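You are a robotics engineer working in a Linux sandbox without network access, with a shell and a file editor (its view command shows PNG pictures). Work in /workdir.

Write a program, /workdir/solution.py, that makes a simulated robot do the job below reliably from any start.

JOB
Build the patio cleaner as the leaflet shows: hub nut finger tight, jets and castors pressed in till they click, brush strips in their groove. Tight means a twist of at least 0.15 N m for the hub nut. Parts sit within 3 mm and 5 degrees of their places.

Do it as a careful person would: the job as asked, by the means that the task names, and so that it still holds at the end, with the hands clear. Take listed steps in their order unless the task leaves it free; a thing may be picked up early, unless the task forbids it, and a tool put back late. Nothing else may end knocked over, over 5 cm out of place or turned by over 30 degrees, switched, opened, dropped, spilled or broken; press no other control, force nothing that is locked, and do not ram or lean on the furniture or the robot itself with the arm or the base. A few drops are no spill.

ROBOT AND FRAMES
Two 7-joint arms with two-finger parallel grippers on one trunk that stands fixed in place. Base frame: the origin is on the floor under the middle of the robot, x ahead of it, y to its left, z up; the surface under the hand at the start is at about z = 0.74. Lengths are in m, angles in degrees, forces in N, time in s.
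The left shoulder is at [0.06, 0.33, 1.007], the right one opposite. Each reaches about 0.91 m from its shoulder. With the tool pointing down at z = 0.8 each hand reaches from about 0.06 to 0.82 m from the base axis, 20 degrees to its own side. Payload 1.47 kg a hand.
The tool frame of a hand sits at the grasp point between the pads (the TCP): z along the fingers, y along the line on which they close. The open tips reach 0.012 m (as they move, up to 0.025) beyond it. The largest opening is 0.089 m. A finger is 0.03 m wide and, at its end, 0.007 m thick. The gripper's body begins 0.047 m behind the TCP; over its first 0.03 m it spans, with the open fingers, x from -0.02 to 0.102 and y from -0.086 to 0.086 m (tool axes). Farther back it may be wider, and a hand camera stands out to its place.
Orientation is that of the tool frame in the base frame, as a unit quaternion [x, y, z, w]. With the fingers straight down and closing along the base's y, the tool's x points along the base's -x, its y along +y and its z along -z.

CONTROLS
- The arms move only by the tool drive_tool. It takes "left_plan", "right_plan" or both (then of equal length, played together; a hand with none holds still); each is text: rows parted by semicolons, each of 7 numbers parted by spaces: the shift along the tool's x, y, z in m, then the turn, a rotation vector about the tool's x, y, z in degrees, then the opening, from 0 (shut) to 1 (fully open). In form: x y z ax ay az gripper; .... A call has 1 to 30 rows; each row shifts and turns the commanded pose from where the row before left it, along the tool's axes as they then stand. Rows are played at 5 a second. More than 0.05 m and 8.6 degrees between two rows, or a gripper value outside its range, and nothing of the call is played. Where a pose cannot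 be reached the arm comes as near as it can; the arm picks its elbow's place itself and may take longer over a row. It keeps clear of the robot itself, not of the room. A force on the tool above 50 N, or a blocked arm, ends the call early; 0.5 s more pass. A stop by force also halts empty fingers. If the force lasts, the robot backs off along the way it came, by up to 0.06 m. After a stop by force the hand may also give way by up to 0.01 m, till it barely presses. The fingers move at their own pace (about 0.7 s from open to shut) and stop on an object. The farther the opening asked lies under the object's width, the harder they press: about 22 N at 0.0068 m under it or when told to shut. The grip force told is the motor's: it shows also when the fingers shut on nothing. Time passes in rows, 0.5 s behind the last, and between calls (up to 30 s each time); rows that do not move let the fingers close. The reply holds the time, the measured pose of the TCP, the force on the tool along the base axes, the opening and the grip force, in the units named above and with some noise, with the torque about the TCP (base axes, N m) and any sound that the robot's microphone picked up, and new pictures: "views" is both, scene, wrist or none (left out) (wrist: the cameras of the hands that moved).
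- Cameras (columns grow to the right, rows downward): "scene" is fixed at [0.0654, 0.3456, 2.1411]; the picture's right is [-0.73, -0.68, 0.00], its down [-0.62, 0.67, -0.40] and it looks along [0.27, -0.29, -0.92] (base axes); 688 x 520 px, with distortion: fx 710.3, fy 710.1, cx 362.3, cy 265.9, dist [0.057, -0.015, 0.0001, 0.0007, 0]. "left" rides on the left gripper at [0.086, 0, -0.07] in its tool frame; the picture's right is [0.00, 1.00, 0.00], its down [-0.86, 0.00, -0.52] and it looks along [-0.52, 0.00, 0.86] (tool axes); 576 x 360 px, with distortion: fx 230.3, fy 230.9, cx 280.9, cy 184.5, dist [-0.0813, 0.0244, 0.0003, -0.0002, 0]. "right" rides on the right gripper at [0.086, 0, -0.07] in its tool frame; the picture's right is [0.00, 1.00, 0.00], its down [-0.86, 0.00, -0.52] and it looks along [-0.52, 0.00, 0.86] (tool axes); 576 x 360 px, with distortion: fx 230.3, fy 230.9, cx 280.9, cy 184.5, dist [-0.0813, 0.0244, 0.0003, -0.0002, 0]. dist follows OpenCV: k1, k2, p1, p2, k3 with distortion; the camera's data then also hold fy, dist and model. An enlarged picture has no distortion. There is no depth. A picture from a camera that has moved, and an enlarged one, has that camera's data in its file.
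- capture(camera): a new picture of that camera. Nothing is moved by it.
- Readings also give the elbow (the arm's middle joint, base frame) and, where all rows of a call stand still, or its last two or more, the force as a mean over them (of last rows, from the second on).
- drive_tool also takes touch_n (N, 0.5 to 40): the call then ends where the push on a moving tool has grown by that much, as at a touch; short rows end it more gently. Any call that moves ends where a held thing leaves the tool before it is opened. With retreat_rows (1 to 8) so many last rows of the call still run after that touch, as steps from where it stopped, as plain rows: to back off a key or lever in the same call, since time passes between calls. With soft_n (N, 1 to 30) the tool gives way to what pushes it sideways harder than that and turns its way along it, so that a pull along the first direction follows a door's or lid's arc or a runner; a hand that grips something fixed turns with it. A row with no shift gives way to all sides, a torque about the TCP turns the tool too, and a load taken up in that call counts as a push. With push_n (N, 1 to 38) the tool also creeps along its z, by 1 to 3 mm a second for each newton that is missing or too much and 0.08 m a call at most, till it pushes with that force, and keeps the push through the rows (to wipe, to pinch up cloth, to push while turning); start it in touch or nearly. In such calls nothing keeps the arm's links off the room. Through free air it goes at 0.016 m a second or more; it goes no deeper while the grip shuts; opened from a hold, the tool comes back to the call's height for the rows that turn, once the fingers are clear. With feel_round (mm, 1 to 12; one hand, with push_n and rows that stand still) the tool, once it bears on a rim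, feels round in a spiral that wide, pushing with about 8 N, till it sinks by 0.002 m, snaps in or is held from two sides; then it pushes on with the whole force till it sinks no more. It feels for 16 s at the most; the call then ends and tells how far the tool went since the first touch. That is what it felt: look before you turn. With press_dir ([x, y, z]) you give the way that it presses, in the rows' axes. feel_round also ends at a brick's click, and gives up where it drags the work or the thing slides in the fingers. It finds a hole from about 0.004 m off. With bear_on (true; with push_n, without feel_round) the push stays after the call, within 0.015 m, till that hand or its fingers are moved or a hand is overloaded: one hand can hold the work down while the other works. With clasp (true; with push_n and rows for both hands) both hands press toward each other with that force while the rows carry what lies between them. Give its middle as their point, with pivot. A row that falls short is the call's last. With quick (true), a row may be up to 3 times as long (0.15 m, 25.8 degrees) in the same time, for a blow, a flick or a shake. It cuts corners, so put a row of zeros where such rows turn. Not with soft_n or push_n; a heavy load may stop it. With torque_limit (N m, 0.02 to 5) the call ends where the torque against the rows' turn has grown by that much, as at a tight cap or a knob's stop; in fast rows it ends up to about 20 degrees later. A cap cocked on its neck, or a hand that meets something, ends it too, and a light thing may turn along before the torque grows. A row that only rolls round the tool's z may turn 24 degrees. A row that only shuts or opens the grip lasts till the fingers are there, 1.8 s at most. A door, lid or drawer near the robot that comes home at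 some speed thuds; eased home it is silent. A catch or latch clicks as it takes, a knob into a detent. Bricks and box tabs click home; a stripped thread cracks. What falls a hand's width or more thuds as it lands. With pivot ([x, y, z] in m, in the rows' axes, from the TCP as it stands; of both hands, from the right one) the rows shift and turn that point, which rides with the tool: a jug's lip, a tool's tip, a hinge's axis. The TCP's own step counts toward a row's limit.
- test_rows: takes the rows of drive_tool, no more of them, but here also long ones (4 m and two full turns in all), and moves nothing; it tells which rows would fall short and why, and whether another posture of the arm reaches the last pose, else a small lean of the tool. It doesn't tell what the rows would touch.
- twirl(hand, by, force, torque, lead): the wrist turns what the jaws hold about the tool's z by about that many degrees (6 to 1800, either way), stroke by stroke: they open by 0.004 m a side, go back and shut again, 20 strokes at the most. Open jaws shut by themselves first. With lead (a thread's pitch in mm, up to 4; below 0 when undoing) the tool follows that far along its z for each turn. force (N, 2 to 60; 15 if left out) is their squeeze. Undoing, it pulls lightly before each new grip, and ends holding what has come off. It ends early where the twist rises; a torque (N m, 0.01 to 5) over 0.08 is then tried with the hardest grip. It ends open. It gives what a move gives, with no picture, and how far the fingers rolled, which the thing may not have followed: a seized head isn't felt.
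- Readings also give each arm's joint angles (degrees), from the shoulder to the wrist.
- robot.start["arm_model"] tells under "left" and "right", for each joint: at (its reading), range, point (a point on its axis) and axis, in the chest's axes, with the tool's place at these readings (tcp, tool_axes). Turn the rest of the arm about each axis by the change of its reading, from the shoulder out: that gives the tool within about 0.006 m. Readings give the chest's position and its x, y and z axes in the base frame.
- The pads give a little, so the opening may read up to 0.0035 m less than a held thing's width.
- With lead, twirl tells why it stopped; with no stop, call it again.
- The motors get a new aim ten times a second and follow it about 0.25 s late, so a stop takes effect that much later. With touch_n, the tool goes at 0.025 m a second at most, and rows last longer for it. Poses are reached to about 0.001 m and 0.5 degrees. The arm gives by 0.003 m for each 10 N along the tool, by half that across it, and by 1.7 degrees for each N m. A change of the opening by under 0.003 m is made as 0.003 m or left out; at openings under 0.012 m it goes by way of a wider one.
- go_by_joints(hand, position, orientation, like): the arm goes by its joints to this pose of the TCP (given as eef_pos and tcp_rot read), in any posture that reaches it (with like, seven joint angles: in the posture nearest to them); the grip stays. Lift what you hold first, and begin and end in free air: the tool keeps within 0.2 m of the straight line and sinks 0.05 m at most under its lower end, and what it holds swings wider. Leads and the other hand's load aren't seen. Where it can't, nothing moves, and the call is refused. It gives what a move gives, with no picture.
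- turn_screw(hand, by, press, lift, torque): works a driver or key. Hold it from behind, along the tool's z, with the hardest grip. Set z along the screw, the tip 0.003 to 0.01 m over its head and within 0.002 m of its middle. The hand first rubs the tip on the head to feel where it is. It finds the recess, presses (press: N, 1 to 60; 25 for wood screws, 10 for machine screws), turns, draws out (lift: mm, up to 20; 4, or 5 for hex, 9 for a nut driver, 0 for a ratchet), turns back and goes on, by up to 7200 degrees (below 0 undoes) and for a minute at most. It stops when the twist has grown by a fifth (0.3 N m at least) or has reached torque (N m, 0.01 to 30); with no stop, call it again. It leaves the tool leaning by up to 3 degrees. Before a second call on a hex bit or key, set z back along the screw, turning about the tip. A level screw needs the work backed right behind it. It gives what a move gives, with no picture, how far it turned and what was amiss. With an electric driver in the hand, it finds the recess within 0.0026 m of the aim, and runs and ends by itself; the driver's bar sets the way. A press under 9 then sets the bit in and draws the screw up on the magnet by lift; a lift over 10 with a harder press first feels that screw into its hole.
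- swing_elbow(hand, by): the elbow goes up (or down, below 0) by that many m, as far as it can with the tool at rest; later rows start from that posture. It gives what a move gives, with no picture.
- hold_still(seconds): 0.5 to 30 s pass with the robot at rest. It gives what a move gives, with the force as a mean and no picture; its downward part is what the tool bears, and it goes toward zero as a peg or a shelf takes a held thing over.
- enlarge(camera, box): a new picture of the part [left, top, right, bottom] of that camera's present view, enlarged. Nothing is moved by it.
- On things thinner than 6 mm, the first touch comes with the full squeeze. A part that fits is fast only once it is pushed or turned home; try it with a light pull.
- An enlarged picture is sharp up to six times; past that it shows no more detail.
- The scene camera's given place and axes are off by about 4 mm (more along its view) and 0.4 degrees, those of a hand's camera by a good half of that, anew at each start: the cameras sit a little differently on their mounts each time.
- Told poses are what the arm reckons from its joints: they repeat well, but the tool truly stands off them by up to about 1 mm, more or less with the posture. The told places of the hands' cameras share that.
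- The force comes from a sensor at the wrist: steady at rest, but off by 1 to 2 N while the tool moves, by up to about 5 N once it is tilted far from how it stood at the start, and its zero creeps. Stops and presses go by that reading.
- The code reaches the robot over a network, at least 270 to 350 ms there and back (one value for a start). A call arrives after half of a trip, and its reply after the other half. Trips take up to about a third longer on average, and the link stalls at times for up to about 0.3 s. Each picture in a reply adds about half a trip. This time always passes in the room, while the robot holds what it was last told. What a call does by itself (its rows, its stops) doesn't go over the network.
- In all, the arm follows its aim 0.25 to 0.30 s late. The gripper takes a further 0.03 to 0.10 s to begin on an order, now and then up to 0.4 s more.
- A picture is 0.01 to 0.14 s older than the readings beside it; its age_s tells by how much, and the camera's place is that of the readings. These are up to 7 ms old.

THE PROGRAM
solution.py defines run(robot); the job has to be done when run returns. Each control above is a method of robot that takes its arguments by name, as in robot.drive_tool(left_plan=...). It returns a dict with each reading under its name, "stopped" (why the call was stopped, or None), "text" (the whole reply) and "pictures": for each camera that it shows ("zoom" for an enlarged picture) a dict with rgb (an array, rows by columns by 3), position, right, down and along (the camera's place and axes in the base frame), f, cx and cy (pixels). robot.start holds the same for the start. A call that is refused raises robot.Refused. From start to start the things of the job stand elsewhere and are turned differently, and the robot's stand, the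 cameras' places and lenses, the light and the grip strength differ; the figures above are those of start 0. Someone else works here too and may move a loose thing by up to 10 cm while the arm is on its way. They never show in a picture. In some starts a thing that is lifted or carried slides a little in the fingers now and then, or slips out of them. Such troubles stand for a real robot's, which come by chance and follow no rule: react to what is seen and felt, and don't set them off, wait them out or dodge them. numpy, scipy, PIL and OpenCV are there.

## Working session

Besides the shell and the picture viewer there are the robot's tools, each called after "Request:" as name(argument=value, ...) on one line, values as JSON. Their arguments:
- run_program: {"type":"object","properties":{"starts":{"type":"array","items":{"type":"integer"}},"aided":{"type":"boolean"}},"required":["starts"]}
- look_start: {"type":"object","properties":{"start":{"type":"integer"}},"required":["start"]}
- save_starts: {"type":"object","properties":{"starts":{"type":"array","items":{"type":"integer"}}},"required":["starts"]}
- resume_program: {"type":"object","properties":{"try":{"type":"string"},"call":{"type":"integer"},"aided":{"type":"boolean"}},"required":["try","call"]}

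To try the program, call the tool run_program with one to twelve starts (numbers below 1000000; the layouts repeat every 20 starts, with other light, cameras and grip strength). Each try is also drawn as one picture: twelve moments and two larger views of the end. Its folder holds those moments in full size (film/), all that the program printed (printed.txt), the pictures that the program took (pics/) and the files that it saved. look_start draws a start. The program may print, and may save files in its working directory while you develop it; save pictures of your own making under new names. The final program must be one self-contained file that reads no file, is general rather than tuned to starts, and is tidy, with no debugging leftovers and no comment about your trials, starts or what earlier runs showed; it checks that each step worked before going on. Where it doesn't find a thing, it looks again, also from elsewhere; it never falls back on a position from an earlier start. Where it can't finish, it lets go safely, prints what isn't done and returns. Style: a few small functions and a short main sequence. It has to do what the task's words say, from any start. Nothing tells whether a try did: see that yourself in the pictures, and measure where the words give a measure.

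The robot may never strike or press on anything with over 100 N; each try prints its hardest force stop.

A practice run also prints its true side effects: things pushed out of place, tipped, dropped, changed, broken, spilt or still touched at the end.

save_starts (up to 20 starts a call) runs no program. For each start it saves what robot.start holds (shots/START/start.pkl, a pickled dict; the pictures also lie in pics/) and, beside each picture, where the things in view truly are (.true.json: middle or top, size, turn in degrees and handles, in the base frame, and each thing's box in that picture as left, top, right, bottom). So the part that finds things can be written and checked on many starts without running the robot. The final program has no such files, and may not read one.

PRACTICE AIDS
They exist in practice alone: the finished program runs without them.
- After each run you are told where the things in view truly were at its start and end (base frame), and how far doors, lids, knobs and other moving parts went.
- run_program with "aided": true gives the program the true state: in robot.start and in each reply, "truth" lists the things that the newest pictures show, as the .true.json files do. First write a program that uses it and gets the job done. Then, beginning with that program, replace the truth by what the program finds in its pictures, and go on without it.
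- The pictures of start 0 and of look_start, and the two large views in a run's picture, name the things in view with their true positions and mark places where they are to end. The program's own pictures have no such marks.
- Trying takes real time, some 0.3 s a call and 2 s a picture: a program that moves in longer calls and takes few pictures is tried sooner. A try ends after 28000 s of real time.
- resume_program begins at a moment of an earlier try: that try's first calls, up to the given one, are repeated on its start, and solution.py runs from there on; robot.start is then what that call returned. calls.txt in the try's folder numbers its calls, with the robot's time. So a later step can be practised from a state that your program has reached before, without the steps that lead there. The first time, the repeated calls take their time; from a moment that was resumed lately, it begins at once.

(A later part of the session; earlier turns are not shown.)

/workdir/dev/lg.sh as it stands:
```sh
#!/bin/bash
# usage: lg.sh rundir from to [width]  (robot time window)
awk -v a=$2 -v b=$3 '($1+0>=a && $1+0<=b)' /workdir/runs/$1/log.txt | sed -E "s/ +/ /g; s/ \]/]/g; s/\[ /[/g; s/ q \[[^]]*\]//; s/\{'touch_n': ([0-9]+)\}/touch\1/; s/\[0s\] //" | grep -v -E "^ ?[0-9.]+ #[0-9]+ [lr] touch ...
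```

Request:
run_program(starts=[0,1,8,14,16,2,4,6,7,9,11,13], aided=true)

```text
start 0: the program ran to its end; ended at 1561 s after 661 calls; force stops 0; side effects: none; picture: runs/018_start0/film.png
truly, at the start (base frame, m): ball bearing middle [0.372, -0.223, 0.755], turned -14.0 degrees; nylon sleeve middle [0.566, -0.342, 0.755], turned -17.0 degrees; spray bar middle [0.487, -0.333, 0.758], turned 108.0 degrees; brush strip middle [0.388, 0.204, 0.766], turned 104.0 degrees; brush strip middle [0.469, 0.266, 0.766], turned 75.0 degrees; brush strip middle [0.557, 0.19, 0.766], turned -90.0 degrees; brush strip middle [0.656, 0.255, 0.766], turned 122.0 degrees; hub nut middle [0.402, -0.397, 0.757], turned 25.0 degrees; water jet middle [0.669, -0.203, 0.759], turned 21.0 degrees; water jet middle [0.409, -0.335, 0.759], turned -157.0 degrees; ball castor middle [0.551, -0.21, 0.764], turned 177.0 degrees; ball castor middle [0.664, -0.285, 0.764], turned -65.0 degrees; ball castor middle [0.568, -0.396, 0.764], turned -39.0 degrees; ball castor middle [0.692, -0.42, 0.753], turned -32.0 degrees; cleaner deck middle [0.545, -0.05, 0.779], turned -90.0 degrees; cleaner job board middle [0.525, -0.05, 0.754], turned -90.0 degrees
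truly, at the end (base frame, m): ball bearing middle [0.542, -0.042, 0.765], turned -11.0 degrees; nylon sleeve middle [0.542, -0.042, 0.775], turned 66.0 degrees; spray bar middle [0.542, -0.042, 0.788], turned -98.0 degrees; brush strip middle [0.444, -0.029, 0.8], turned 83.0 degrees; brush strip middle [0.554, 0.056, 0.8], turned -7.0 degrees; brush strip middle [0.53, -0.14, 0.8], turned 173.0 degrees; brush strip middle [0.64, -0.055, 0.8], turned -97.0 degrees; hub nut middle [0.542, -0.042, 0.804], turned 47.0 degrees; water jet middle [0.554, 0.04, 0.798], turned -100.0 degrees; water jet middle [0.53, -0.124, 0.798], turned 93.0 degrees; ball castor middle [0.649, 0.041, 0.799], turned 67.0 degrees; ball castor middle [0.435, -0.125, 0.799], turned -101.0 degrees; ball castor middle [0.625, -0.149, 0.799], turned -101.0 degrees; ball castor middle [0.459, 0.065, 0.799], turned 164.0 degrees

start 1: the program ran to its end; ended at 1585 s after 645 calls; force stops 0; side effects: none; picture: runs/018_start1/film.png
truly, at the start (base frame, m): ball bearing middle [0.265, -0.143, 0.753], turned -127.0 degrees; nylon sleeve middle [0.425, -0.312, 0.755], turned -25.0 degrees; spray bar middle [0.377, -0.25, 0.758], turned -90.0 degrees; brush strip middle [0.314, 0.272, 0.766], turned 104.0 degrees; brush strip middle [0.391, 0.25, 0.766], turned 87.0 degrees; brush strip middle [0.455, 0.258, 0.766], turned -81.0 degrees; brush strip middle [0.555, 0.252, 0.766], turned 53.0 degrees; hub nut middle [0.323, -0.339, 0.757], turned 49.0 degrees; water jet middle [0.597, 0.075, 0.749], turned 71.0 degrees; water jet middle [0.485, -0.282, 0.759], turned 168.0 degrees; ball castor middle [0.6, -0.18, 0.753], turned -64.0 degrees; ball castor middle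 [0.523, -0.217, 0.774], turned -90.0 degrees; ball castor middle [0.57, -0.243, 0.764], turned 10.0 degrees; ball castor middle [0.561, -0.314, 0.764], turned -48.0 degrees; cleaner deck middle [0.445, 0.0, 0.779], turned -90.0 degrees; cleaner job board middle [0.425, 0.0, 0.754], turned -90.0 degrees
truly, at the end (base frame, m): ball bearing middle [0.446, -0.001, 0.765], turned 105.0 degrees; nylon sleeve middle [0.446, 0.0, 0.775], turned 2.0 degrees; spray bar middle [0.446, 0.0, 0.788], turned -88.0 degrees; brush strip middle [0.445, 0.098, 0.8], turned 1.0 degrees; brush strip middle [0.449, -0.1, 0.8], turned -178.0 degrees; brush strip middle [0.348, -0.003, 0.8], turned 91.0 degrees; brush strip middle [0.545, 0.001, 0.8], turned -89.0 degrees; hub nut middle [0.446, -0.001, 0.804], turned 98.0 degrees; water jet middle [0.443, 0.083, 0.798], turned -23.0 degrees; water jet middle [0.449, -0.083, 0.798], turned -23.0 degrees; ball castor middle [0.544, -0.095, 0.799], turned -71.0 degrees; ball castor middle [0.54, 0.097, 0.799], turned -60.0 degrees; ball castor middle [0.352, -0.099, 0.799], turned -102.0 degrees; ball castor middle [0.348, 0.094, 0.799], turned 102.0 degrees

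start 8: the program ran to its end; ended at 1938 s after 789 calls; force stops 0; side effects: none; picture: runs/018_start8/film.png
truly, at the start (base frame, m): ball bearing middle [0.315, -0.284, 0.753], turned -30.0 degrees; nylon sleeve middle [0.517, -0.409, 0.755], turned 83.0 degrees; spray bar middle [0.427, -0.35, 0.758], turned -90.0 degrees; brush strip middle [0.386, 0.174, 0.766], turned -93.0 degrees; brush strip middle [0.445, 0.14, 0.766], turned -90.0 degrees; brush strip middle [0.507, 0.14, 0.766], turned -90.0 degrees; brush strip middle [0.619, 0.209, 0.764], turned -178.0 degrees; hub nut middle [0.363, -0.416, 0.757], turned 113.0 degrees; water jet middle [0.652, -0.19, 0.749], turned -26.0 degrees; water jet middle [0.468, -0.366, 0.759], turned -33.0 degrees; ball castor middle [0.468, -0.295, 0.765], turned -157.0 degrees; ball castor middle [0.524, -0.265, 0.764], turned -90.0 degrees; ball castor middle [0.604, -0.354, 0.763], turned 180.0 degrees; ball castor middle [0.563, -0.5, 0.753], turned -84.0 degrees; cleaner deck middle [0.495, -0.1, 0.779], turned -90.0 degrees; cleaner job board middle [0.475, -0.1, 0.754], turned -90.0 degrees
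truly, at the end (base frame, m): ball bearing middle [0.496, -0.099, 0.765], turned -153.0 degrees; nylon sleeve middle [0.496, -0.099, 0.775], turned 111.0 degrees; spray bar middle [0.496, -0.099, 0.788], turned 89.0 degrees; brush strip middle [0.595, -0.1, 0.8], turned -91.0 degrees; brush strip middle [0.497, 0.0, 0.8], turned -1.0 degrees; brush strip middle [0.397, -0.098, 0.8], turned 89.0 degrees; brush strip middle [0.495, -0.198, 0.8], turned 179.0 degrees; hub nut middle [0.496, -0.099, 0.804], turned 159.0 degrees; water jet middle [0.496, -0.016, 0.798], turned -100.0 degrees; water jet middle [0.495, -0.182, 0.798], turned 60.0 degrees; ball castor middle [0.593, -0.004, 0.799], turned 120.0 degrees; ball castor middle [0.591, -0.196, 0.799], turned -35.0 degrees; ball castor middle [0.399, -0.194, 0.799], turned -116.0 degrees; ball castor middle [0.4, -0.002, 0.799], turned 63.0 degrees

start 14: the program ran to its end; ended at 1598 s after 667 calls; force stops 0; side effects: none; picture: runs/018_start14/film.png
truly, at the start (base frame, m): ball bearing middle [0.313, -0.129, 0.752], turned 51.0 degrees; nylon sleeve middle [0.525, -0.254, 0.755], turned 107.0 degrees; spray bar middle [0.427, -0.2, 0.758], turned -90.0 degrees; brush strip middle [0.383, 0.29, 0.766], turned -90.0 degrees; brush strip middle [0.445, 0.29, 0.766], turned -90.0 degrees; brush strip middle [0.551, 0.37, 0.766], turned -85.0 degrees; brush strip middle [0.624, 0.299, 0.766], turned -99.0 degrees; hub nut middle [0.371, -0.307, 0.757], turned 131.0 degrees; water jet middle [0.605, -0.117, 0.759], turned 23.0 degrees; water jet middle [0.467, -0.257, 0.759], turned -65.0 degrees; ball castor middle [0.48, -0.102, 0.764], turned 157.0 degrees; ball castor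 middle [0.534, -0.113, 0.764], turned -134.0 degrees; ball castor middle [0.645, -0.295, 0.754], turned -41.0 degrees; ball castor middle [0.534, -0.298, 0.764], turned 151.0 degrees; cleaner deck middle [0.495, 0.05, 0.779], turned -90.0 degrees; cleaner job board middle [0.475, 0.05, 0.754], turned -90.0 degrees
truly, at the end (base frame, m): ball bearing middle [0.495, 0.049, 0.765], turned -129.0 degrees; nylon sleeve middle [0.495, 0.049, 0.775], turned 133.0 degrees; spray bar middle [0.495, 0.049, 0.788], turned -98.0 degrees; brush strip middle [0.483, -0.049, 0.8], turned 173.0 degrees; brush strip middle [0.508, 0.147, 0.8], turned -7.0 degrees; brush strip middle [0.593, 0.037, 0.8], turned -97.0 degrees; brush strip middle [0.398, 0.062, 0.8], turned 82.0 degrees; hub nut middle [0.495, 0.049, 0.804], turned 154.0 degrees; water jet middle [0.506, 0.132, 0.798], turned -125.0 degrees; water jet middle [0.484, -0.033, 0.798], turned 69.0 degrees; ball castor middle [0.387, -0.034, 0.799], turned -172.0 degrees; ball castor middle [0.603, 0.132, 0.799], turned 70.0 degrees; ball castor middle [0.412, 0.157, 0.799], turned 118.0 degrees; ball castor middle [0.578, -0.059, 0.799], turned -74.0 degrees

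start 16: the program ran to its end; ended at 2419 s after 1008 calls; force stops 3, the hardest at 50 N; side effects: none; picture: runs/018_start16/film.png
truly, at the start (base frame, m): ball bearing middle [0.392, -0.086, 0.755], turned -167.0 degrees; nylon sleeve middle [0.385, -0.251, 0.755], turned 10.0 degrees; spray bar middle [0.466, -0.29, 0.758], turned -107.0 degrees; brush strip middle [0.433, 0.29, 0.766], turned -90.0 degrees; brush strip middle [0.495, 0.29, 0.766], turned -90.0 degrees; brush strip middle [0.571, 0.328, 0.766], turned -62.0 degrees; brush strip middle [0.717, 0.363, 0.755], turned -93.0 degrees; hub nut middle [0.563, -0.256, 0.757], turned 58.0 degrees; water jet middle [0.679, -0.137, 0.759], turned 124.0 degrees; water jet middle [0.579, -0.301, 0.759], turned -115.0 degrees; ball castor middle [0.531, -0.102, 0.764], turned 103.0 degrees; ball castor middle [0.582, -0.14, 0.764], turned 145.0 degrees; ball castor middle [0.664, -0.321, 0.757], turned -95.0 degrees; ball castor middle [0.693, -0.219, 0.754], turned 85.0 degrees; cleaner deck middle [0.545, 0.05, 0.779], turned -90.0 degrees; cleaner job board middle [0.525, 0.05, 0.754], turned -90.0 degrees
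truly, at the end (base frame, m): ball bearing middle [0.546, 0.05, 0.765], turned -169.0 degrees; nylon sleeve middle [0.546, 0.05, 0.775], turned 28.0 degrees; spray bar middle [0.546, 0.05, 0.788], turned -97.0 degrees; brush strip middle [0.434, 0.29, 0.766], turned -90.0 degrees; brush strip middle [0.496, 0.29, 0.766], turned -90.0 degrees; brush strip middle [0.571, 0.327, 0.766], turned -62.0 degrees; brush strip middle [0.41, -0.387, 0.755], turned -60.0 degrees; hub nut middle [0.546, 0.05, 0.804], turned 10.0 degrees; water jet middle [0.537, -0.032, 0.798], turned 31.0 degrees; water jet middle [0.556, 0.133, 0.798], turned -107.0 degrees; ball castor middle [0.637, -0.051, 0.799], turned -137.0 degrees; ball castor middle [0.455, 0.151, 0.799], turned 17.0 degrees; ball castor middle [0.647, 0.141, 0.799], turned 62.0 degrees; ball castor middle [0.445, -0.041, 0.799], turned -129.0 degrees
Not done: 4 x strip

start 2: the program ran to its end; ended at 1216 s after 480 calls; force stops 0; side effects: none; picture: runs/018_start2/film.png
truly, at the start (base frame, m): ball bearing middle [0.266, -0.238, 0.754], turned 106.0 degrees; nylon sleeve middle [0.32, -0.27, 0.755], turned -90.0 degrees; spray bar middle [0.382, -0.319, 0.758], turned 80.0 degrees; brush strip middle [0.323, 0.228, 0.766], turned -85.0 degrees; brush strip middle [0.395, 0.19, 0.766], turned -90.0 degrees; brush strip middle [0.467, 0.226, 0.766], turned 93.0 degrees; brush strip middle [0.552, 0.247, 0.766], turned -71.0 degrees; hub nut middle [0.292, -0.384, 0.757], turned -113.0 degrees; water jet middle [0.447, -0.255, 0.764], turned -90.0 degrees; water jet middle [0.563, -0.309, 0.759], turned -155.0 degrees; ball castor middle [0.604, -0.224, 0.753], turned -62.0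 degrees; ball castor middle [0.479, -0.217, 0.764], turned -123.0 degrees; ball castor middle [0.45, -0.403, 0.764], turned 86.0 degrees; ball castor middle [0.509, -0.41, 0.763], turned 158.0 degrees; cleaner deck middle [0.445, -0.05, 0.779], turned -90.0 degrees; cleaner job board middle [0.425, -0.05, 0.754], turned -90.0 degrees
truly, at the end (base frame, m): ball bearing middle [0.446, -0.049, 0.765], turned 161.0 degrees; nylon sleeve middle [0.446, -0.05, 0.775], turned -75.0 degrees; spray bar middle [0.446, -0.05, 0.788], turned 91.0 degrees; brush strip middle [0.323, 0.228, 0.766], turned -85.0 degrees; brush strip middle [0.395, 0.19, 0.766], turned -90.0 degrees; brush strip middle [0.467, 0.226, 0.766], turned 93.0 degrees; brush strip middle [0.552, 0.247, 0.766], turned -71.0 degrees; hub nut middle [0.524, -0.047, 0.768], turned 156.0 degrees; water jet middle [0.447, -0.255, 0.764], turned -90.0 degrees; water jet middle [0.563, -0.309, 0.759], turned -155.0 degrees; ball castor middle [0.604, -0.224, 0.753], turned -62.0 degrees; ball castor middle [0.479, -0.217, 0.764], turned -123.0 degrees; ball castor middle [0.45, -0.403, 0.764], turned 86.0 degrees; ball castor middle [0.509, -0.41, 0.763], turned 158.0 degrees
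Not done: 1 x nut, 2 x jet, 4 x castor, 4 x strip

start 4: the program ran to its end; ended at 1561 s after 657 calls; force stops 0; side effects: none; picture: runs/018_start4/film.png
truly, at the start (base frame, m): ball bearing middle [0.345, -0.057, 0.755], turned 35.0 degrees; nylon sleeve middle [0.343, 0.05, 0.755], turned 132.0 degrees; spray bar middle [0.383, -0.242, 0.758], turned 168.0 degrees; brush strip middle [0.383, 0.34, 0.766], turned -90.0 degrees; brush strip middle [0.445, 0.34, 0.766], turned -90.0 degrees; brush strip middle [0.507, 0.34, 0.766], turned -90.0 degrees; brush strip middle [0.6, 0.375, 0.766], turned 46.0 degrees; hub nut middle [0.392, -0.143, 0.757], turned 108.0 degrees; water jet middle [0.605, -0.042, 0.759], turned 40.0 degrees; water jet middle [0.504, -0.291, 0.749], turned -41.0 degrees; ball castor middle [0.627, -0.084, 0.764], turned -178.0 degrees; ball castor middle [0.638, -0.03, 0.754], turned -50.0 degrees; ball castor middle [0.535, -0.205, 0.764], turned 159.0 degrees; ball castor middle [0.658, -0.204, 0.753], turned 81.0 degrees; cleaner deck middle [0.495, 0.1, 0.779], turned -90.0 degrees; cleaner job board middle [0.475, 0.1, 0.754], turned -90.0 degrees
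truly, at the end (base frame, m): ball bearing middle [0.495, 0.1, 0.765], turned 38.0 degrees; nylon sleeve middle [0.495, 0.1, 0.775], turned 134.0 degrees; spray bar middle [0.495, 0.1, 0.788], turned -89.0 degrees; brush strip middle [0.496, 0.001, 0.8], turned -179.0 degrees; brush strip middle [0.396, 0.099, 0.8], turned 91.0 degrees; brush strip middle [0.593, 0.102, 0.8], turned -89.0 degrees; brush strip middle [0.493, 0.199, 0.8], turned 1.0 degrees; hub nut middle [0.494, 0.1, 0.804], turned 124.0 degrees; water jet middle [0.493, 0.183, 0.798], turned -99.0 degrees; water jet middle [0.496, 0.017, 0.798], turned -59.0 degrees; ball castor middle [0.397, 0.194, 0.799], turned -137.0 degrees; ball castor middle [0.4, 0.002, 0.799], turned -78.0 degrees; ball castor middle [0.592, 0.006, 0.799], turned 63.0 degrees; ball castor middle [0.589, 0.198, 0.799], turned -175.0 degrees

start 6: the program ran to its end; ended at 2525 s after 1012 calls; force stops 0; side effects: none; picture: runs/018_start6/film.png
truly, at the start (base frame, m): ball bearing middle [0.312, -0.204, 0.752], turned -156.0 degrees; nylon sleeve middle [0.528, -0.268, 0.755], turned 23.0 degrees; spray bar middle [0.427, -0.25, 0.758], turned -90.0 degrees; brush strip middle [0.336, 0.274, 0.766], turned 74.0 degrees; brush strip middle [0.445, 0.24, 0.766], turned -90.0 degrees; brush strip middle [0.507, 0.24, 0.766], turned -90.0 degrees; brush strip middle [0.594, 0.282, 0.766], turned 95.0 degrees; hub nut middle [0.37, -0.25, 0.757], turned -76.0 degrees; water jet middle [0.624, -0.165, 0.759], turned 87.0 degrees; water jet middle [0.352, -0.045, 0.759], turned -84.0 degrees; ball castor middle [0.534, -0.169, 0.764], turned -176.0 degrees; ball castor middle [0.647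, -0.226, 0.753], turned -179.0 degrees; ball castor middle [0.617, -0.342, 0.764], turned -64.0 degrees; ball castor middle [0.344, -0.33, 0.763], turned -130.0 degrees; cleaner deck middle [0.495, 0.0, 0.779], turned -90.0 degrees; cleaner job board middle [0.475, 0.0, 0.754], turned -90.0 degrees
truly, at the end (base frame, m): ball bearing middle [0.495, 0.0, 0.765], turned -83.0 degrees; nylon sleeve middle [0.495, 0.0, 0.775], turned 73.0 degrees; spray bar middle [0.494, 0.001, 0.788], turned -92.0 degrees; brush strip middle [0.329, 0.046, 0.766], turned 127.0 degrees; brush strip middle [0.496, 0.099, 0.8], turned -1.0 degrees; brush strip middle [0.593, -0.001, 0.8], turned -91.0 degrees; brush strip middle [0.396, 0.002, 0.8], turned 89.0 degrees; hub nut middle [0.494, 0.0, 0.804], turned -39.0 degrees; water jet middle [0.498, 0.083, 0.798], turned -79.0 degrees; water jet middle [0.491, -0.082, 0.798], turned 98.0 degrees; ball castor middle [0.4, 0.098, 0.799], turned 101.0 degrees; ball castor middle [0.589, -0.097, 0.799], turned -99.0 degrees; ball castor middle [0.397, -0.094, 0.799], turned 145.0 degrees; ball castor middle [0.592, 0.095, 0.799], turned -88.0 degrees
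Not done: 1 x strip

start 7: the program ran to its end; ended at 1803 s after 764 calls; force stops 0; side effects: none; picture: runs/018_start7/film.png
truly, at the start (base frame, m): ball bearing middle [0.42, -0.115, 0.755], turned -90.0 degrees; nylon sleeve middle [0.439, -0.271, 0.755], turned -1.0 degrees; spray bar middle [0.477, -0.2, 0.758], turned -90.0 degrees; brush strip middle [0.389, 0.3, 0.764], turned 124.0 degrees; brush strip middle [0.495, 0.29, 0.766], turned -90.0 degrees; brush strip middle [0.557, 0.29, 0.766], turned -90.0 degrees; brush strip middle [0.618, 0.369, 0.766], turned 95.0 degrees; hub nut middle [0.39, -0.166, 0.757], turned 53.0 degrees; water jet middle [0.67, -0.134, 0.759], turned 42.0 degrees; water jet middle [0.538, -0.24, 0.759], turned -163.0 degrees; ball castor middle [0.704, -0.001, 0.753], turned -7.0 degrees; ball castor middle [0.518, -0.108, 0.764], turned 177.0 degrees; ball castor middle [0.667, -0.203, 0.763], turned -152.0 degrees; ball castor middle [0.669, -0.282, 0.763], turned -176.0 degrees; cleaner deck middle [0.545, 0.05, 0.779], turned -90.0 degrees; cleaner job board middle [0.525, 0.05, 0.754], turned -90.0 degrees
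truly, at the end (base frame, m): ball bearing middle [0.544, 0.054, 0.765], turned -88.0 degrees; nylon sleeve middle [0.544, 0.054, 0.775], turned 27.0 degrees; spray bar middle [0.544, 0.054, 0.788], turned -96.0 degrees; brush strip middle [0.536, -0.044, 0.8], turned 175.0 degrees; brush strip middle [0.553, 0.152, 0.8], turned -5.0 degrees; brush strip middle [0.643, 0.046, 0.8], turned -95.0 degrees; brush strip middle [0.446, 0.063, 0.8], turned 85.0 degrees; hub nut middle [0.544, 0.054, 0.804], turned 71.0 degrees; water jet middle [0.552, 0.137, 0.798], turned -79.0 degrees; water jet middle [0.536, -0.028, 0.798], turned 115.0 degrees; ball castor middle [0.631, -0.05, 0.799], turned -128.0 degrees; ball castor middle [0.44, -0.033, 0.799], turned -45.0 degrees; ball castor middle [0.457, 0.158, 0.799], turned 148.0 degrees; ball castor middle [0.648, 0.141, 0.799], turned 128.0 degrees

start 9: the program ran to its end; ended at 3598 s after 493 calls; force stops 0; side effects: none; picture: runs/018_start9/film.png
truly, at the start (base frame, m): ball bearing middle [0.327, -0.01, 0.755], turned 31.0 degrees; nylon sleeve middle [0.338, -0.149, 0.755], turned 141.0 degrees; spray bar middle [0.427, -0.15, 0.758], turned -90.0 degrees; brush strip middle [0.383, 0.34, 0.766], turned -90.0 degrees; brush strip middle [0.445, 0.34, 0.766], turned -90.0 degrees; brush strip middle [0.507, 0.368, 0.766], turned 89.0 degrees; brush strip middle [0.605, 0.398, 0.766], turned -43.0 degrees; hub nut middle [0.342, 0.078, 0.757], turned 91.0 degrees; water jet middle [0.649, 0.009, 0.749], turned -160.0 degrees; water jet middle [0.536, -0.163, 0.759], turned 131.0 degrees; ball castor middle [0.493, -0.065, 0.764], turned -33.0 degrees; ball castor middle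 [0.669, -0.111, 0.753], turned 7.0 degrees; ball castor middle [0.374, -0.214, 0.764], turned 7.0 degrees; ball castor middle [0.537, -0.218, 0.764], turned 158.0 degrees; cleaner deck middle [0.495, 0.1, 0.779], turned -90.0 degrees; cleaner job board middle [0.475, 0.1, 0.754], turned -90.0 degrees
truly, at the end (base frame, m): ball bearing middle [0.487, 0.1, 0.765], turned 29.0 degrees; nylon sleeve middle [0.487, 0.1, 0.775], turned 149.0 degrees; spray bar middle [0.487, 0.1, 0.788], turned -98.0 degrees; brush strip middle [0.383, 0.34, 0.766], turned -90.0 degrees; brush strip middle [0.445, 0.34, 0.766], turned -90.0 degrees; brush strip middle [0.507, 0.368, 0.766], turned 89.0 degrees; brush strip middle [0.605, 0.398, 0.766], turned -43.0 degrees; hub nut middle [0.488, 0.1, 0.804], turned -103.0 degrees; water jet middle [0.649, 0.009, 0.749], turned -160.0 degrees; water jet middle [0.535, -0.163, 0.759], turned 130.0 degrees; ball castor middle [0.494, -0.066, 0.764], turned -33.0 degrees; ball castor middle [0.669, -0.111, 0.753], turned 7.0 degrees; ball castor middle [0.375, -0.214, 0.764], turned 7.0 degrees; ball castor middle [0.537, -0.218, 0.764], turned 158.0 degrees
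Not done: 1 x nut, 2 x jet, 4 x castor, 4 x strip

start 11: the program ran to its end; ended at 1565 s after 653 calls; force stops 0; side effects: none; picture: runs/018_start11/film.png
truly, at the start (base frame, m): ball bearing middle [0.396, -0.173, 0.755], turned 64.0 degrees; nylon sleeve middle [0.543, -0.311, 0.755], turned -149.0 degrees; spray bar middle [0.477, -0.25, 0.758], turned -90.0 degrees; brush strip middle [0.433, 0.24, 0.766], turned -90.0 degrees; brush strip middle [0.477, 0.282, 0.766], turned 90.0 degrees; brush strip middle [0.557, 0.24, 0.766], turned -90.0 degrees; brush strip middle [0.61, 0.285, 0.766], turned 88.0 degrees; hub nut middle [0.395, -0.326, 0.757], turned 29.0 degrees; water jet middle [0.689, 0.019, 0.749], turned -155.0 degrees; water jet middle [0.382, -0.003, 0.759], turned 179.0 degrees; ball castor middle [0.735, -0.163, 0.753], turned 141.0 degrees; ball castor middle [0.673, -0.171, 0.764], turned -93.0 degrees; ball castor middle [0.391, -0.223, 0.763], turned 101.0 degrees; ball castor middle [0.802, -0.285, 0.753], turned 5.0 degrees; cleaner deck middle [0.545, 0.0, 0.779], turned -90.0 degrees; cleaner job board middle [0.525, 0.0, 0.754], turned -90.0 degrees
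truly, at the end (base frame, m): ball bearing middle [0.544, 0.001, 0.765], turned -60.0 degrees; nylon sleeve middle [0.544, 0.001, 0.775], turned -119.0 degrees; spray bar middle [0.544, 0.001, 0.788], turned -92.0 degrees; brush strip middle [0.643, -0.002, 0.8], turned -92.0 degrees; brush strip middle [0.54, -0.098, 0.8], turned 178.0 degrees; brush strip middle [0.548, 0.1, 0.8], turned -2.0 degrees; brush strip middle [0.445, 0.005, 0.8], turned 88.0 degrees; hub nut middle [0.544, 0.001, 0.804], turned 70.0 degrees; water jet middle [0.547, 0.084, 0.798], turned -81.0 degrees; water jet middle [0.54, -0.082, 0.798], turned -104.0 degrees; ball castor middle [0.451, 0.101, 0.799], turned 136.0 degrees; ball castor middle [0.444, -0.091, 0.799], turned -177.0 degrees; ball castor middle [0.643, 0.093, 0.799], turned -89.0 degrees; ball castor middle [0.636, -0.099, 0.799], turned 68.0 degrees

start 13: the program ran to its end; ended at 1494 s after 630 calls; force stops 0; side effects: none; picture: runs/018_start13/film.png
truly, at the start (base frame, m): ball bearing middle [0.353, -0.153, 0.755], turned -30.0 degrees; nylon sleeve middle [0.519, -0.303, 0.755], turned 9.0 degrees; spray bar middle [0.427, -0.25, 0.758], turned -90.0 degrees; brush strip middle [0.383, 0.24, 0.766], turned -90.0 degrees; brush strip middle [0.445, 0.24, 0.766], turned -90.0 degrees; brush strip middle [0.507, 0.24, 0.766], turned -90.0 degrees; brush strip middle [0.595, 0.335, 0.766], turned -112.0 degrees; hub nut middle [0.341, -0.042, 0.757], turned -76.0 degrees; water jet middle [0.502, -0.146, 0.759], turned 24.0 degrees; water jet middle [0.349, -0.354, 0.759], turned -110.0 degrees; ball castor middle [0.656, -0.18, 0.753], turned -12.0 degrees; ball castor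 middle [0.614, -0.23, 0.764], turned -170.0 degrees; ball castor middle [0.468, -0.348, 0.764], turned 156.0 degrees; ball castor middle [0.613, -0.321, 0.763], turned 174.0 degrees; cleaner deck middle [0.495, 0.0, 0.779], turned -90.0 degrees; cleaner job board middle [0.475, 0.0, 0.754], turned -90.0 degrees
truly, at the end (base frame, m): ball bearing middle [0.491, -0.001, 0.765], turned -13.0 degrees; nylon sleeve middle [0.491, -0.001, 0.775], turned 78.0 degrees; spray bar middle [0.491, -0.001, 0.788], turned -90.0 degrees; brush strip middle [0.392, -0.002, 0.8], turned 90.0 degrees; brush strip middle [0.59, -0.001, 0.8], turned -90.0 degrees; brush strip middle [0.49, 0.097, 0.8], turned 1.0 degrees; brush strip middle [0.491, -0.1, 0.8], turned -180.0 degrees; hub nut middle [0.491, -0.001, 0.804], turned -72.0 degrees; water jet middle [0.491, 0.082, 0.798], turned -101.0 degrees; water jet middle [0.491, -0.084, 0.798], turned 98.0 degrees; ball castor middle [0.587, 0.095, 0.799], turned 169.0 degrees; ball castor middle [0.588, -0.097, 0.799], turned -47.0 degrees; ball castor middle [0.394, 0.094, 0.799], turned 66.0 degrees; ball castor middle [0.395, -0.098, 0.799], turned 171.0 degrees
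```

```bash
cd /workdir; python3 dev/sum.py 018
```

```text
0: bea | sle | bar | nut pickfail@354. | jet relay. | jet | cas NOPLAN@812 SHOVE@834 relay. | cas | cas relay. | cas | str | str | str | str ['END 1560s']
1: bea | sle | bar | nut | jet relay. | jet relay. | cas relay. | cas f. | cas | cas | str | str | str | str ['END 1583s']
2: bea relay. | sle | bar | nut!FAIL screw_downF@423. none@454 none@551 none@737 none@847 none@1021 ['END 1215s']
4: bea | sle f. | bar | nut | jet relay. | jet relay. | cas relay. | cas | cas relay pickfail@1114. | cas | str | str | str | str ['END 1560s']
6: bea LOST@182 pickfail@225. | sle | bar | nut | jet relay. | jet relay. | cas relay. | cas relay. | cas | cas | str | str | str short@1606 LOST@1606. | str!FAIL ['END 2524s']
7: bea | sle f. | bar | nut | jet relay. | jet short@710 LOST@710 NOPLAN@733 SHOVE@749 none@761 NOPLAN@780 SHOVE@797 relay. | cas | cas | cas | cas relay pickfail@1301. | str | str lower_inF@1521 f lower_inF@1556 f lower_inF@1593. | str | str ['END 1802s']
8: bea LOST@186. | sle | bar | nut | jet relay relay. | jet NOPLAN@843 SHOVE@859 REFUSED@898 short@907. | cas LOST@997 short@999 LOST@999. | cas relay short@1158 LOST@1158. | cas NOPLAN@1263 SHOVE@1286 short@1322 LOST@1322 relay. | cas relay. | str | str | str | str ['END 1937s']
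9: bea | sle | bar | nut!FAIL screw_downF@402. screw_downF@546. screw_downF@815. screw_downF@1092. screw_downF@1369. screw_downF@1645. screw_downF@1921. screw_downF@2192. screw_downF@2467. screw_downF@2744. screw_downF@3019. screw_downF@3295. screw_downF@3570. ['END 3597s']
11: bea | sle | bar | nut | jet NOPLAN@547 SHOVE@563 none@573 relay. | jet | cas | cas relay. | cas | cas relay. | str | str | str | str ['END 1563s']
13: bea | sle | bar | nut | jet relay. | jet | cas | cas relay. | cas relay. | cas | str | str pickfail@1295. | str | str ['END 1492s']
14: bea LOST@175. | sle | bar | nut | jet NOPLAN@604 SHOVE@620 relay. | jet relay. | cas | cas | cas relay. | cas relay. | str | str | str | str ['END 1596s']
16: bea | sle | bar | nut | jet relay press_homeF@662.. | jet NOPLAN@806 SHOVE@813 relay relay short@931 relay relay relay. | cas relay. | cas relay. | cas relay. | cas | str!FAIL relay relay relay none@1890 relay relay relay relay relay relay relay relay relay relay ['END 2418s']
```

```bash
cd /workdir && dev/lg.sh 018_start9 330 560 260; echo; dev/lg.sh 018_start2 340 560 260
```

```text
 346.6 inspect z46 #144 [1s] nut [341 77 758] err [-0.7 -0.5 0.6] tilt 0/0 yaw -47.0/91.0 q0.64
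 346.6 choose_way z46 #145 [1s] c0.7 l [341 77 776] lean 0 cam+0 roll 22 w28+10 in hand [0. 0. 19.3]
 361.7 pick z47 #153 ok w27.0 fit q0.76 d [-0.2 -0.3 -0. 0.1 -0. 0.]
 364.5 measure_held z48 #155 nut [494 102 827] err [-2.2 -0. -1.1] tilt 2/1 yaw -59.8/77.0 q0.66 slide [-2.1 0.6 1.7 -0.1 -1.6 -0.]
 364.5 follow_deck z49 #156 True deck [495 100 779] err [-0.6 -0.9 0.4] tilt 0/0 yaw -0.1/-90.0
 364.5 line_up z49 #156 [1s] l [497 100 833] lean 2 cam+2 roll -5
 369.1 #158 l touch4 [497. 99.8 834.] w27.0 F [0.7 -0.6 0.] ['touched']
 369.1 lower_in z49 #158 True off [0.2 0. 0.6]
 399.7 #166 l twirl {'by': 720, 'force': 15, 'torque': 0.25, 'lead': 1.5} [495.1 99.9 833.5] w0.0 F [0.9 -1. 0.1] ['fingers rolled: 160.0', 'strokes: 2', 'stopped: the grip shut on nothing']
 402.4 screw_down z49 #168 False
 412.4 follow_deck z53 #175 [2s] True deck [495 99 779] err [-0.6 -0.7 0.4] tilt 0/0 yaw -0.0/-90.0
 412.4 look_at_seat z53 #175 [3s] nut [495 99 800] err [36.4 3.1 38.6] tilt 1/180 yaw -0.0/-87.0 q0.31 off [-0.1 -0.2 -4.5] []
 426.8 scan z55 #179 [10s] str(613,407)0.64 str(493,363)0.57 str(458,340)0.57 str(395,339)0.52 cas(496,-61)0.50 jet(534,-164)0.46 jet(649,9)0.45 cas(538,-211)0.45 cas(373,-208)0.44 cas(670,-118)0.36
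 490.0 scan z64 #199 [27s] str(613,407)0.59 cas(668,-117)0.55 str(494,367)0.52 jet(534,-164)0.49 str(395,339)0.49 jet(649,8)0.48 cas(497,-61)0.47 nut(459,95)0.46 str(458,340)0.46 cas(372,-209)0.46 cas(534,-223)0.43
 508.3 inspect z66 #205 [1s] nut [459 95 760] err [-0.1 -0.8 -1.] tilt 1/180 yaw 91.1/-87.0 q0.67
 508.3 choose_way z66 #206 [1s] c8.4 l [454 95 783] lean 1 cam+0 roll 33 w28+10 in hand [5. 0. 23.8]
 524.0 pick z67 #214 ok w28.1 fit q0.51 d [0.3 0. -0.3 0.1 -0.2 0.1]
 526.7 measure_held z68 #216 nut [494 99 829] err [-1. -0.5 -2.] tilt 2/178 yaw 60.1/-117.0 q0.67 slide [-1.4 0.3 1.2 1.4 0.3 -0.]
 526.7 follow_deck z69 #217 True deck [495 100 779] err [-0.8 -0.1 0.] tilt 0/0 yaw -0.0/-90.0
 526.7 line_up z69 #217 [1s] l [492 103 837] lean 1 cam+0 roll -1
 531.8 #219 l touch4 [492.5 102.6 834.6] w28.1 F [0.3 -0.6 -0.6] ['touched']
 531.8 lower_in z69 #219 True off [0. 0. -2.3]
 543.6 #226 l {} [496. 100.6 834.4] w0.0 F [0.7 -0.5 1.] ['stopped in row 1 (left hand): the held thing left the tool; the commanded pose is now the measured one']
 546.4 screw_down z69 #228 False
 556.8 follow_deck z73 #235 [3s] True deck [495 99 779] err [-0.7 -0.5 0.2] tilt 0/0 yaw 0.0/-90.0
 556.8 look_at_seat z73 #235 [3s] nut [495 99 803] err [-0.1 -0.9 -1.4] tilt 1/180 yaw 0.0/-120.0 q0.69 off [-0.2 -0.3 -1.2] []

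 340.2 pick z44 #140 ok w28.3 fit q0.64 d [0.5 -0.3 0.2 0.1 0. 0.1]
 343.5 measure_held z45 #142 [1s] bar [446 -50 831] err [0.4 -1.2 -0.6] tilt 1/0 yaw 90.1/90.0 q0.63 slide [-0. 0. -0. 1. 0.2 -0.]
 343.5 follow_deck z46 #143 True deck [445 -50 778] err [0.4 -0.5 -0.5] tilt 0/0 yaw 0.3/-90.0
 343.5 line_up z46 #143 [1s] r [445 -50 808] lean 1 cam-0 roll 54
 350.6 lower_in z46 #145 True off [0. 0. 0.]
 365.2 follow_deck z50 #155 [2s] True deck [445 -50 779] err [-0.7 -0.4 -0.4] tilt 0/0 yaw 0.3/-90.0
 365.2 look_at_seat z50 #155 [6s] bar [445 -50 788] err [-0.5 -0.4 -0.] tilt 0/0 yaw 90.6/90.0 q0.57 off [0.1 0. -0.] []
 365.2 install z50 #155 [10s] ======== bar True
 384.9 inspect z52 #159 [1s] nut [292 -385 757] err [-0.2 -0.8 0.4] tilt 0/0 yaw -179.6/-113.0 q0.61
 384.9 choose_way z52 #160 c2.2 r [295 -385 778] lean 10 cam-10 roll 3 w28+10 in hand [-0. 0. 21.8]
 399.8 pick z53 #168 ok w26.9 fit q0.73 d [-0.2 -0.1 -0.2 0. -0.2 0.]
 403.5 measure_held z54 #170 nut [444 -53 828] err [-2.4 -2.9 -1.2] tilt 2/0 yaw -135.0/-73.0 q0.65 slide [-3.1 0.6 2.1 -0.2 -1.4 0.1]
 403.5 follow_deck z55 #171 True deck [446 -51 779] err [-0.5 -0.8 -0.3] tilt 0/0 yaw 0.3/-90.0
 403.5 line_up z55 #171 [1s] r [451 -47 835] lean 9 cam-9 roll -2
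 408.3 #173 r touch4 [450.8 -45.7 836.5] w26.9 F [-0.2 -0.5 0.2] ['touched']
 408.3 lower_in z55 #173 True off [0.2 1.1 1.7]
 423.3 screw_down z55 #182 False
 432.2 follow_deck z59 #189 [3s] True deck [445 -50 778] err [-0.8 -0.4 -0.5] tilt 0/0 yaw 0.4/-90.0
 432.2 look_at_seat z59 #189 [3s] nut [445 -47 801] err [-78.7 0. 33.2] tilt 2/90 yaw 0.4/156.0 q0.40 off [-0.2 3.3 -1.9] []
 443.8 scan z61 #193 [4s] str(563,251)0.68 str(409,190)0.64 jet(445,-255)0.61 str(335,229)0.59 str(454,225)0.51 jet(562,-308)0.49 cas(507,-419)0.46 cas(443,-404)0.46 cas(609,-221)0.45 nut(445,-47)0.38 cas(484,-219)0.31
 454.1 inspect z63 #197 [1s] NONE for nut [445. -47. 795.] q0.38
 463.8 scan z65 #201 [5s] str(563,251)0.68 str(409,190)0.64 jet(445,-255)0.61 str(335,229)0.59 str(454,225)0.51 jet(562,-308)0.49 cas(507,-419)0.46 cas(443,-404)0.46 cas(609,-221)0.45 cas(484,-221)0.44
 538.8 scan z74 #227 [30s] str(563,251)0.64 jet(445,-255)0.57 jet(562,-307)0.53 str(335,229)0.52 str(408,191)0.52 cas(608,-222)0.46 str(454,226)0.46 cas(482,-218)0.45 cas(463,-405)0.40 cas(507,-419)0.38 nut(518,-52)0.30
 551.6 inspect z76 #231 [1s] NONE for nut [518. -53. 764.] q0.30
```

```bash
cd /workdir && cat dev/zs.py; python3 dev/zs.py 018 "[(9,47),(9,48),(2,53),(2,54),(9,68),(9,70)]" 3 0.7; grep -h "measure_held.* nut" runs/01[48]_start*/log.txt | sed -E "s/ +/ /g" | cut -c1-170;  grep -h -B1 "measure_held.* nut" runs/01[48]_start*/log.txt | grep pick | sed -E "s/ +/ /g" | cut -c1-60
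```

```text
import sys,pickle,glob,numpy as np,cv2
from PIL import Image
d=sys.argv[1]; ks=eval(sys.argv[2]); cols=int(sys.argv[3]); sc=float(sys.argv[4]) if len(sys.argv)>4 else .6
ims=[]
for k in ks:
    dd,k=(glob.glob(f'/workdir/runs/{d}_start{k[0]}')[0],k[1]) if isinstance(k,tuple) else (glob.glob(f'/workdir/runs/{d}*')[0],k)
    im=cv2.resize(pickle.load(open(f'{dd}/z{k:03d}.pkl','rb'))['rgb'],(int(576*sc),int(360*sc)),interpolation=cv2.INTER_AREA); cv2.putText(im,dd.split('start')[-1]+'/'+str(k),(3,14),0,.5,(255,255,0),1,cv2.LINE_AA); ims.append(im)
ims+=[ims[0]*0]*(-len(ims)%cols)
Image.fromarray(np.vstack([np.hstack(ims[i:i+cols]) for i in range(0,len(ims),cols)])).save('/workdir/pics/a.png')
 354.6 measure_held z48 #151 [0s] nut [544 -50 830] err [-1.8 -0.3 -1.7] tilt 1/1 yaw -89.9/70.0 q0.69 slide [-1. 0.2 0.6 -0.7 -1. -0. ]
 376.9 measure_held z48 #150 [0s] nut [446 -3 830] err [-0.6 -0.1 -0.7] tilt 1/0 yaw -134.8/96.0 q0.72 slide [-2.1 0.3 0.2 0.1 -0.4 0. ]
 385.8 measure_held z53 #160 [0s] nut [494 -2 829] err [-1.9 -1.6 -1.6] tilt 1/0 yaw 44.9/-135.0 q0.70 slide [-1.5 -0.3 1.3 -0.3 -0.7 -0. ]
 388.4 measure_held z48 #160 [0s] nut [445 -51 828] err [-0.9 -0.9 -1.2] tilt 1/1 yaw -60.4/17.0 q0.71 slide [-1.9 -0.2 0.5 0.6 -1.2 0. ]
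 374.3 measure_held z48 #150 [0s] nut [496 50 827] err [-0.7 -1.7 -0.8] tilt 0/1 yaw -179.9/173.0 q0.67 slide [-1.9 0.8 0.4 0.1 -0.3 -0. ]
 383.4 measure_held z50 #152 [0s] nut [ 444 -102 830] err [-1.3 -0.8 0.8] tilt 1/1 yaw 45.0/11.0 q0.71 slide [-0.2 -0.1 -0.1 -0.6 -0.6 -0. ]
 360.1 measure_held z48 #147 [0s] nut [545 48 831] err [ 0.3 -2.1 0.7] tilt 1/1 yaw 89.8/14.0 q0.72 slide [-0.7 -0.2 -0.2 0.5 -0.5 0. ]
 390.9 measure_held z48 #160 [0s] nut [543 47 827] err [-1.2 -1.2 -2.3] tilt 1/0 yaw 30.2/109.0 q0.67 slide [-2.2 0.6 1.7 0.3 -1.2 0. ]
 447.9 measure_held z57 #168 [0s] nut [496 -1 830] err [ 0.3 -1.5 -0. ] tilt 1/1 yaw 30.0/-57.0 q0.71 slide [-1.1 0.5 -0. -0.8 -0.4 -0. ]
 393.3 measure_held z50 #159 [0s] nut [595 -2 828] err [-2.3 -2.3 -0.9] tilt 2/1 yaw 43.7/34.0 q0.67 slide [-1.9 0.7 1.4 1. -1.3 0. ]
 504.5 measure_held z62 #219 [0s] nut [595 -51 828] err [-0.5 -0.7 -1. ] tilt 1/1 yaw 165.4/-111.0 q0.68 slide [-0.9 0.8 0.8 0.9 -0.5 0. ]
 462.0 measure_held z59 #196 [0s] nut [ 495 -100 830] err [ 0.2 0.2 -0.2] tilt 0/0 yaw -90.3/165.0 q0.70 slide [-0.8 0.4 0.2 -0.1 -0.4 -0. ]
 395.8 measure_held z53 #175 [0s] nut [542 -50 828] err [-1.8 0.1 -0.9] tilt 2/1 yaw 45.3/72.0 q0.69 slide [-1. -0. 0.5 -0.8 -0.9 -0. ]
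 380.3 measure_held z50 #152 [0s] nut [444 0 830] err [-1.3 0.1 -0.5] tilt 1/1 yaw -179.8/94.0 q0.73 slide [-1.3 0.1 0.9 0.6 -0.7 0. ]
 356.8 measure_held z50 #154 [0s] nut [544 -1 830] err [-0.6 -0.3 1.1] tilt 1/1 yaw -149.7/61.0 q0.69 slide [-0.8 0.1 0.2 -0.6 -0.9 -0. ]
 360.3 measure_held z48 #153 [0s] nut [494 1 831] err [-1.1 0.9 0.6] tilt 1/1 yaw 0.3/-76.0 q0.71 slide [ 0. 0.5 -1.2 -0.9 -0.4 -0. ]
 415.8 measure_held z56 #177 [0s] nut [495 49 828] err [-0.7 -1.7 -1. ] tilt 1/1 yaw -149.9/164.0 q0.67 slide [-1.2 0.8 0.8 -0.4 -0.1 -0. ]
 349.1 measure_held z48 #139 [0s] nut [545 48 829] err [ 0.4 -1.9 0. ] tilt 1/1 yaw 134.8/14.0 q0.72 slide [ 0. 0. -0.2 -0.7 -0.4 -0. ]
 403.5 measure_held z54 #170 [0s] nut [444 -53 828] err [-2.4 -2.9 -1.2] tilt 2/0 yaw -135.0/-73.0 q0.65 slide [-3.1 0.6 2.1 -0.2 -1.4 0.1]
 383.8 measure_held z48 #166 [0s] nut [496 97 830] err [-0. -1.7 -1. ] tilt 1/0 yaw 29.8/136.0 q0.68 slide [-1.5 0.5 0.3 0.3 -1.1 0. ]
 472.8 measure_held z61 #199 [0s] nut [496 -1 830] err [ 0.2 -0.8 -0.2] tilt 0/0 yaw -104.9/-44.0 q0.70 slide [-0.6 0.2 0.2 0.1 -0.4 0. ]
 359.5 measure_held z48 #158 [0s] nut [545 49 830] err [-0.4 -2.3 -1.4] tilt 1/0 yaw -164.9/69.0 q0.68 slide [-2. 0.4 0.8 -0.2 -1.3 -0. ]
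 450.7 measure_held z56 #189 [0s] nut [ 494 -100 831] err [ 0.5 0.4 -0.2] tilt 1/0 yaw 44.5/157.0 q0.73 slide [-1.1 0.1 -1. -0.2 -0.7 -0. ]
 364.5 measure_held z48 #155 [0s] nut [494 102 827] err [-2.2 -0. -1.1] tilt 2/1 yaw -59.8/77.0 q0.66 slide [-2.1 0.6 1.7 -0.1 -1.6 -0. ]
 526.7 measure_held z68 #216 [0s] nut [494 99 829] err [-1. -0.5 -2. ] tilt 2/178 yaw 60.1/-117.0 q0.67 slide [-1.4 0.3 1.2 1.4 0.3 -0. ]
 350.8 pick z47 #149 [0s] ok w27.3 fit q0.78 d [-0.3 0.2 0.3
 368.0 pick z47 #144 [0s] ok w28.1 fit q0.77 d [-0.8 0.4 -0.
 382.2 pick z52 #158 [0s] ok w26.9 fit q0.74 d [-0.4 0. 0. -
 383.3 pick z47 #158 [0s] ok w28.1 fit q0.77 d [ 0.3 -0.2 -0
 370.5 pick z47 #148 [0s] ok w28.1 fit q0.63 d [ 0.1 -1.4 -0
 379.8 pick z49 #150 [0s] ok w28.0 fit q0.77 d [ 0. 0.7 -0.1
 356.7 pick z47 #145 [0s] ok w27.5 fit q0.73 d [ 0.1 -0.4 0.
 387.4 pick z47 #158 [0s] ok w26.5 fit q0.70 d [-0.1 0.3 -0.
 444.3 pick z56 #166 [0s] ok w28.1 fit q0.67 d [-0.3 -0.6 0.
 389.5 pick z49 #157 [0s] ok w26.2 fit q0.73 d [-0.2 -0.7 -0
 500.9 pick z61 #217 [0s] ok w26.8 fit q0.71 d [-0. -0.8 0.1
 458.4 pick z58 #194 [0s] ok w28.1 fit q0.78 d [-0.3 0.3 0.1
 391.9 pick z52 #173 [0s] ok w27.3 fit q0.76 d [ 0.1 0.3 0.3
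 376.6 pick z49 #150 [0s] ok w28.1 fit q0.77 d [-0.1 0.2 -0.
 353.2 pick z49 #152 [0s] ok w27.6 fit q0.67 d [ 0. 0. 0.2 -
 357.5 pick z47 #151 [0s] ok w28.1 fit q0.76 d [-0.3 -0.3 0.
 412.0 pick z55 #175 [0s] ok w28.1 fit q0.61 d [ 0.2 -0.9 -0
 345.7 pick z47 #137 [0s] ok w27.5 fit q0.73 d [ 0.3 0. 0.1 
 399.8 pick z53 #168 [0s] ok w26.9 fit q0.73 d [-0.2 -0.1 -0
 375.6 pick z47 #160 [0s] ok w27.8 fit q0.68 d [ 0.3 -0.4 -0
 469.3 pick z60 #197 [0s] ok w28.1 fit q0.71 d [-0.2 -0.1 -0
 356.4 pick z47 #156 [0s] ok w27.3 fit q0.67 d [-0.1 -0.3 0.
 447.1 pick z55 #187 [0s] ok w27.6 fit q0.79 d [ 0.1 0.3 -0.
 361.7 pick z47 #153 [0s] ok w27.0 fit q0.76 d [-0.2 -0.3 -0
 524.0 pick z67 #214 [0s] ok w28.1 fit q0.51 d [ 0.3 0. -0.3
```

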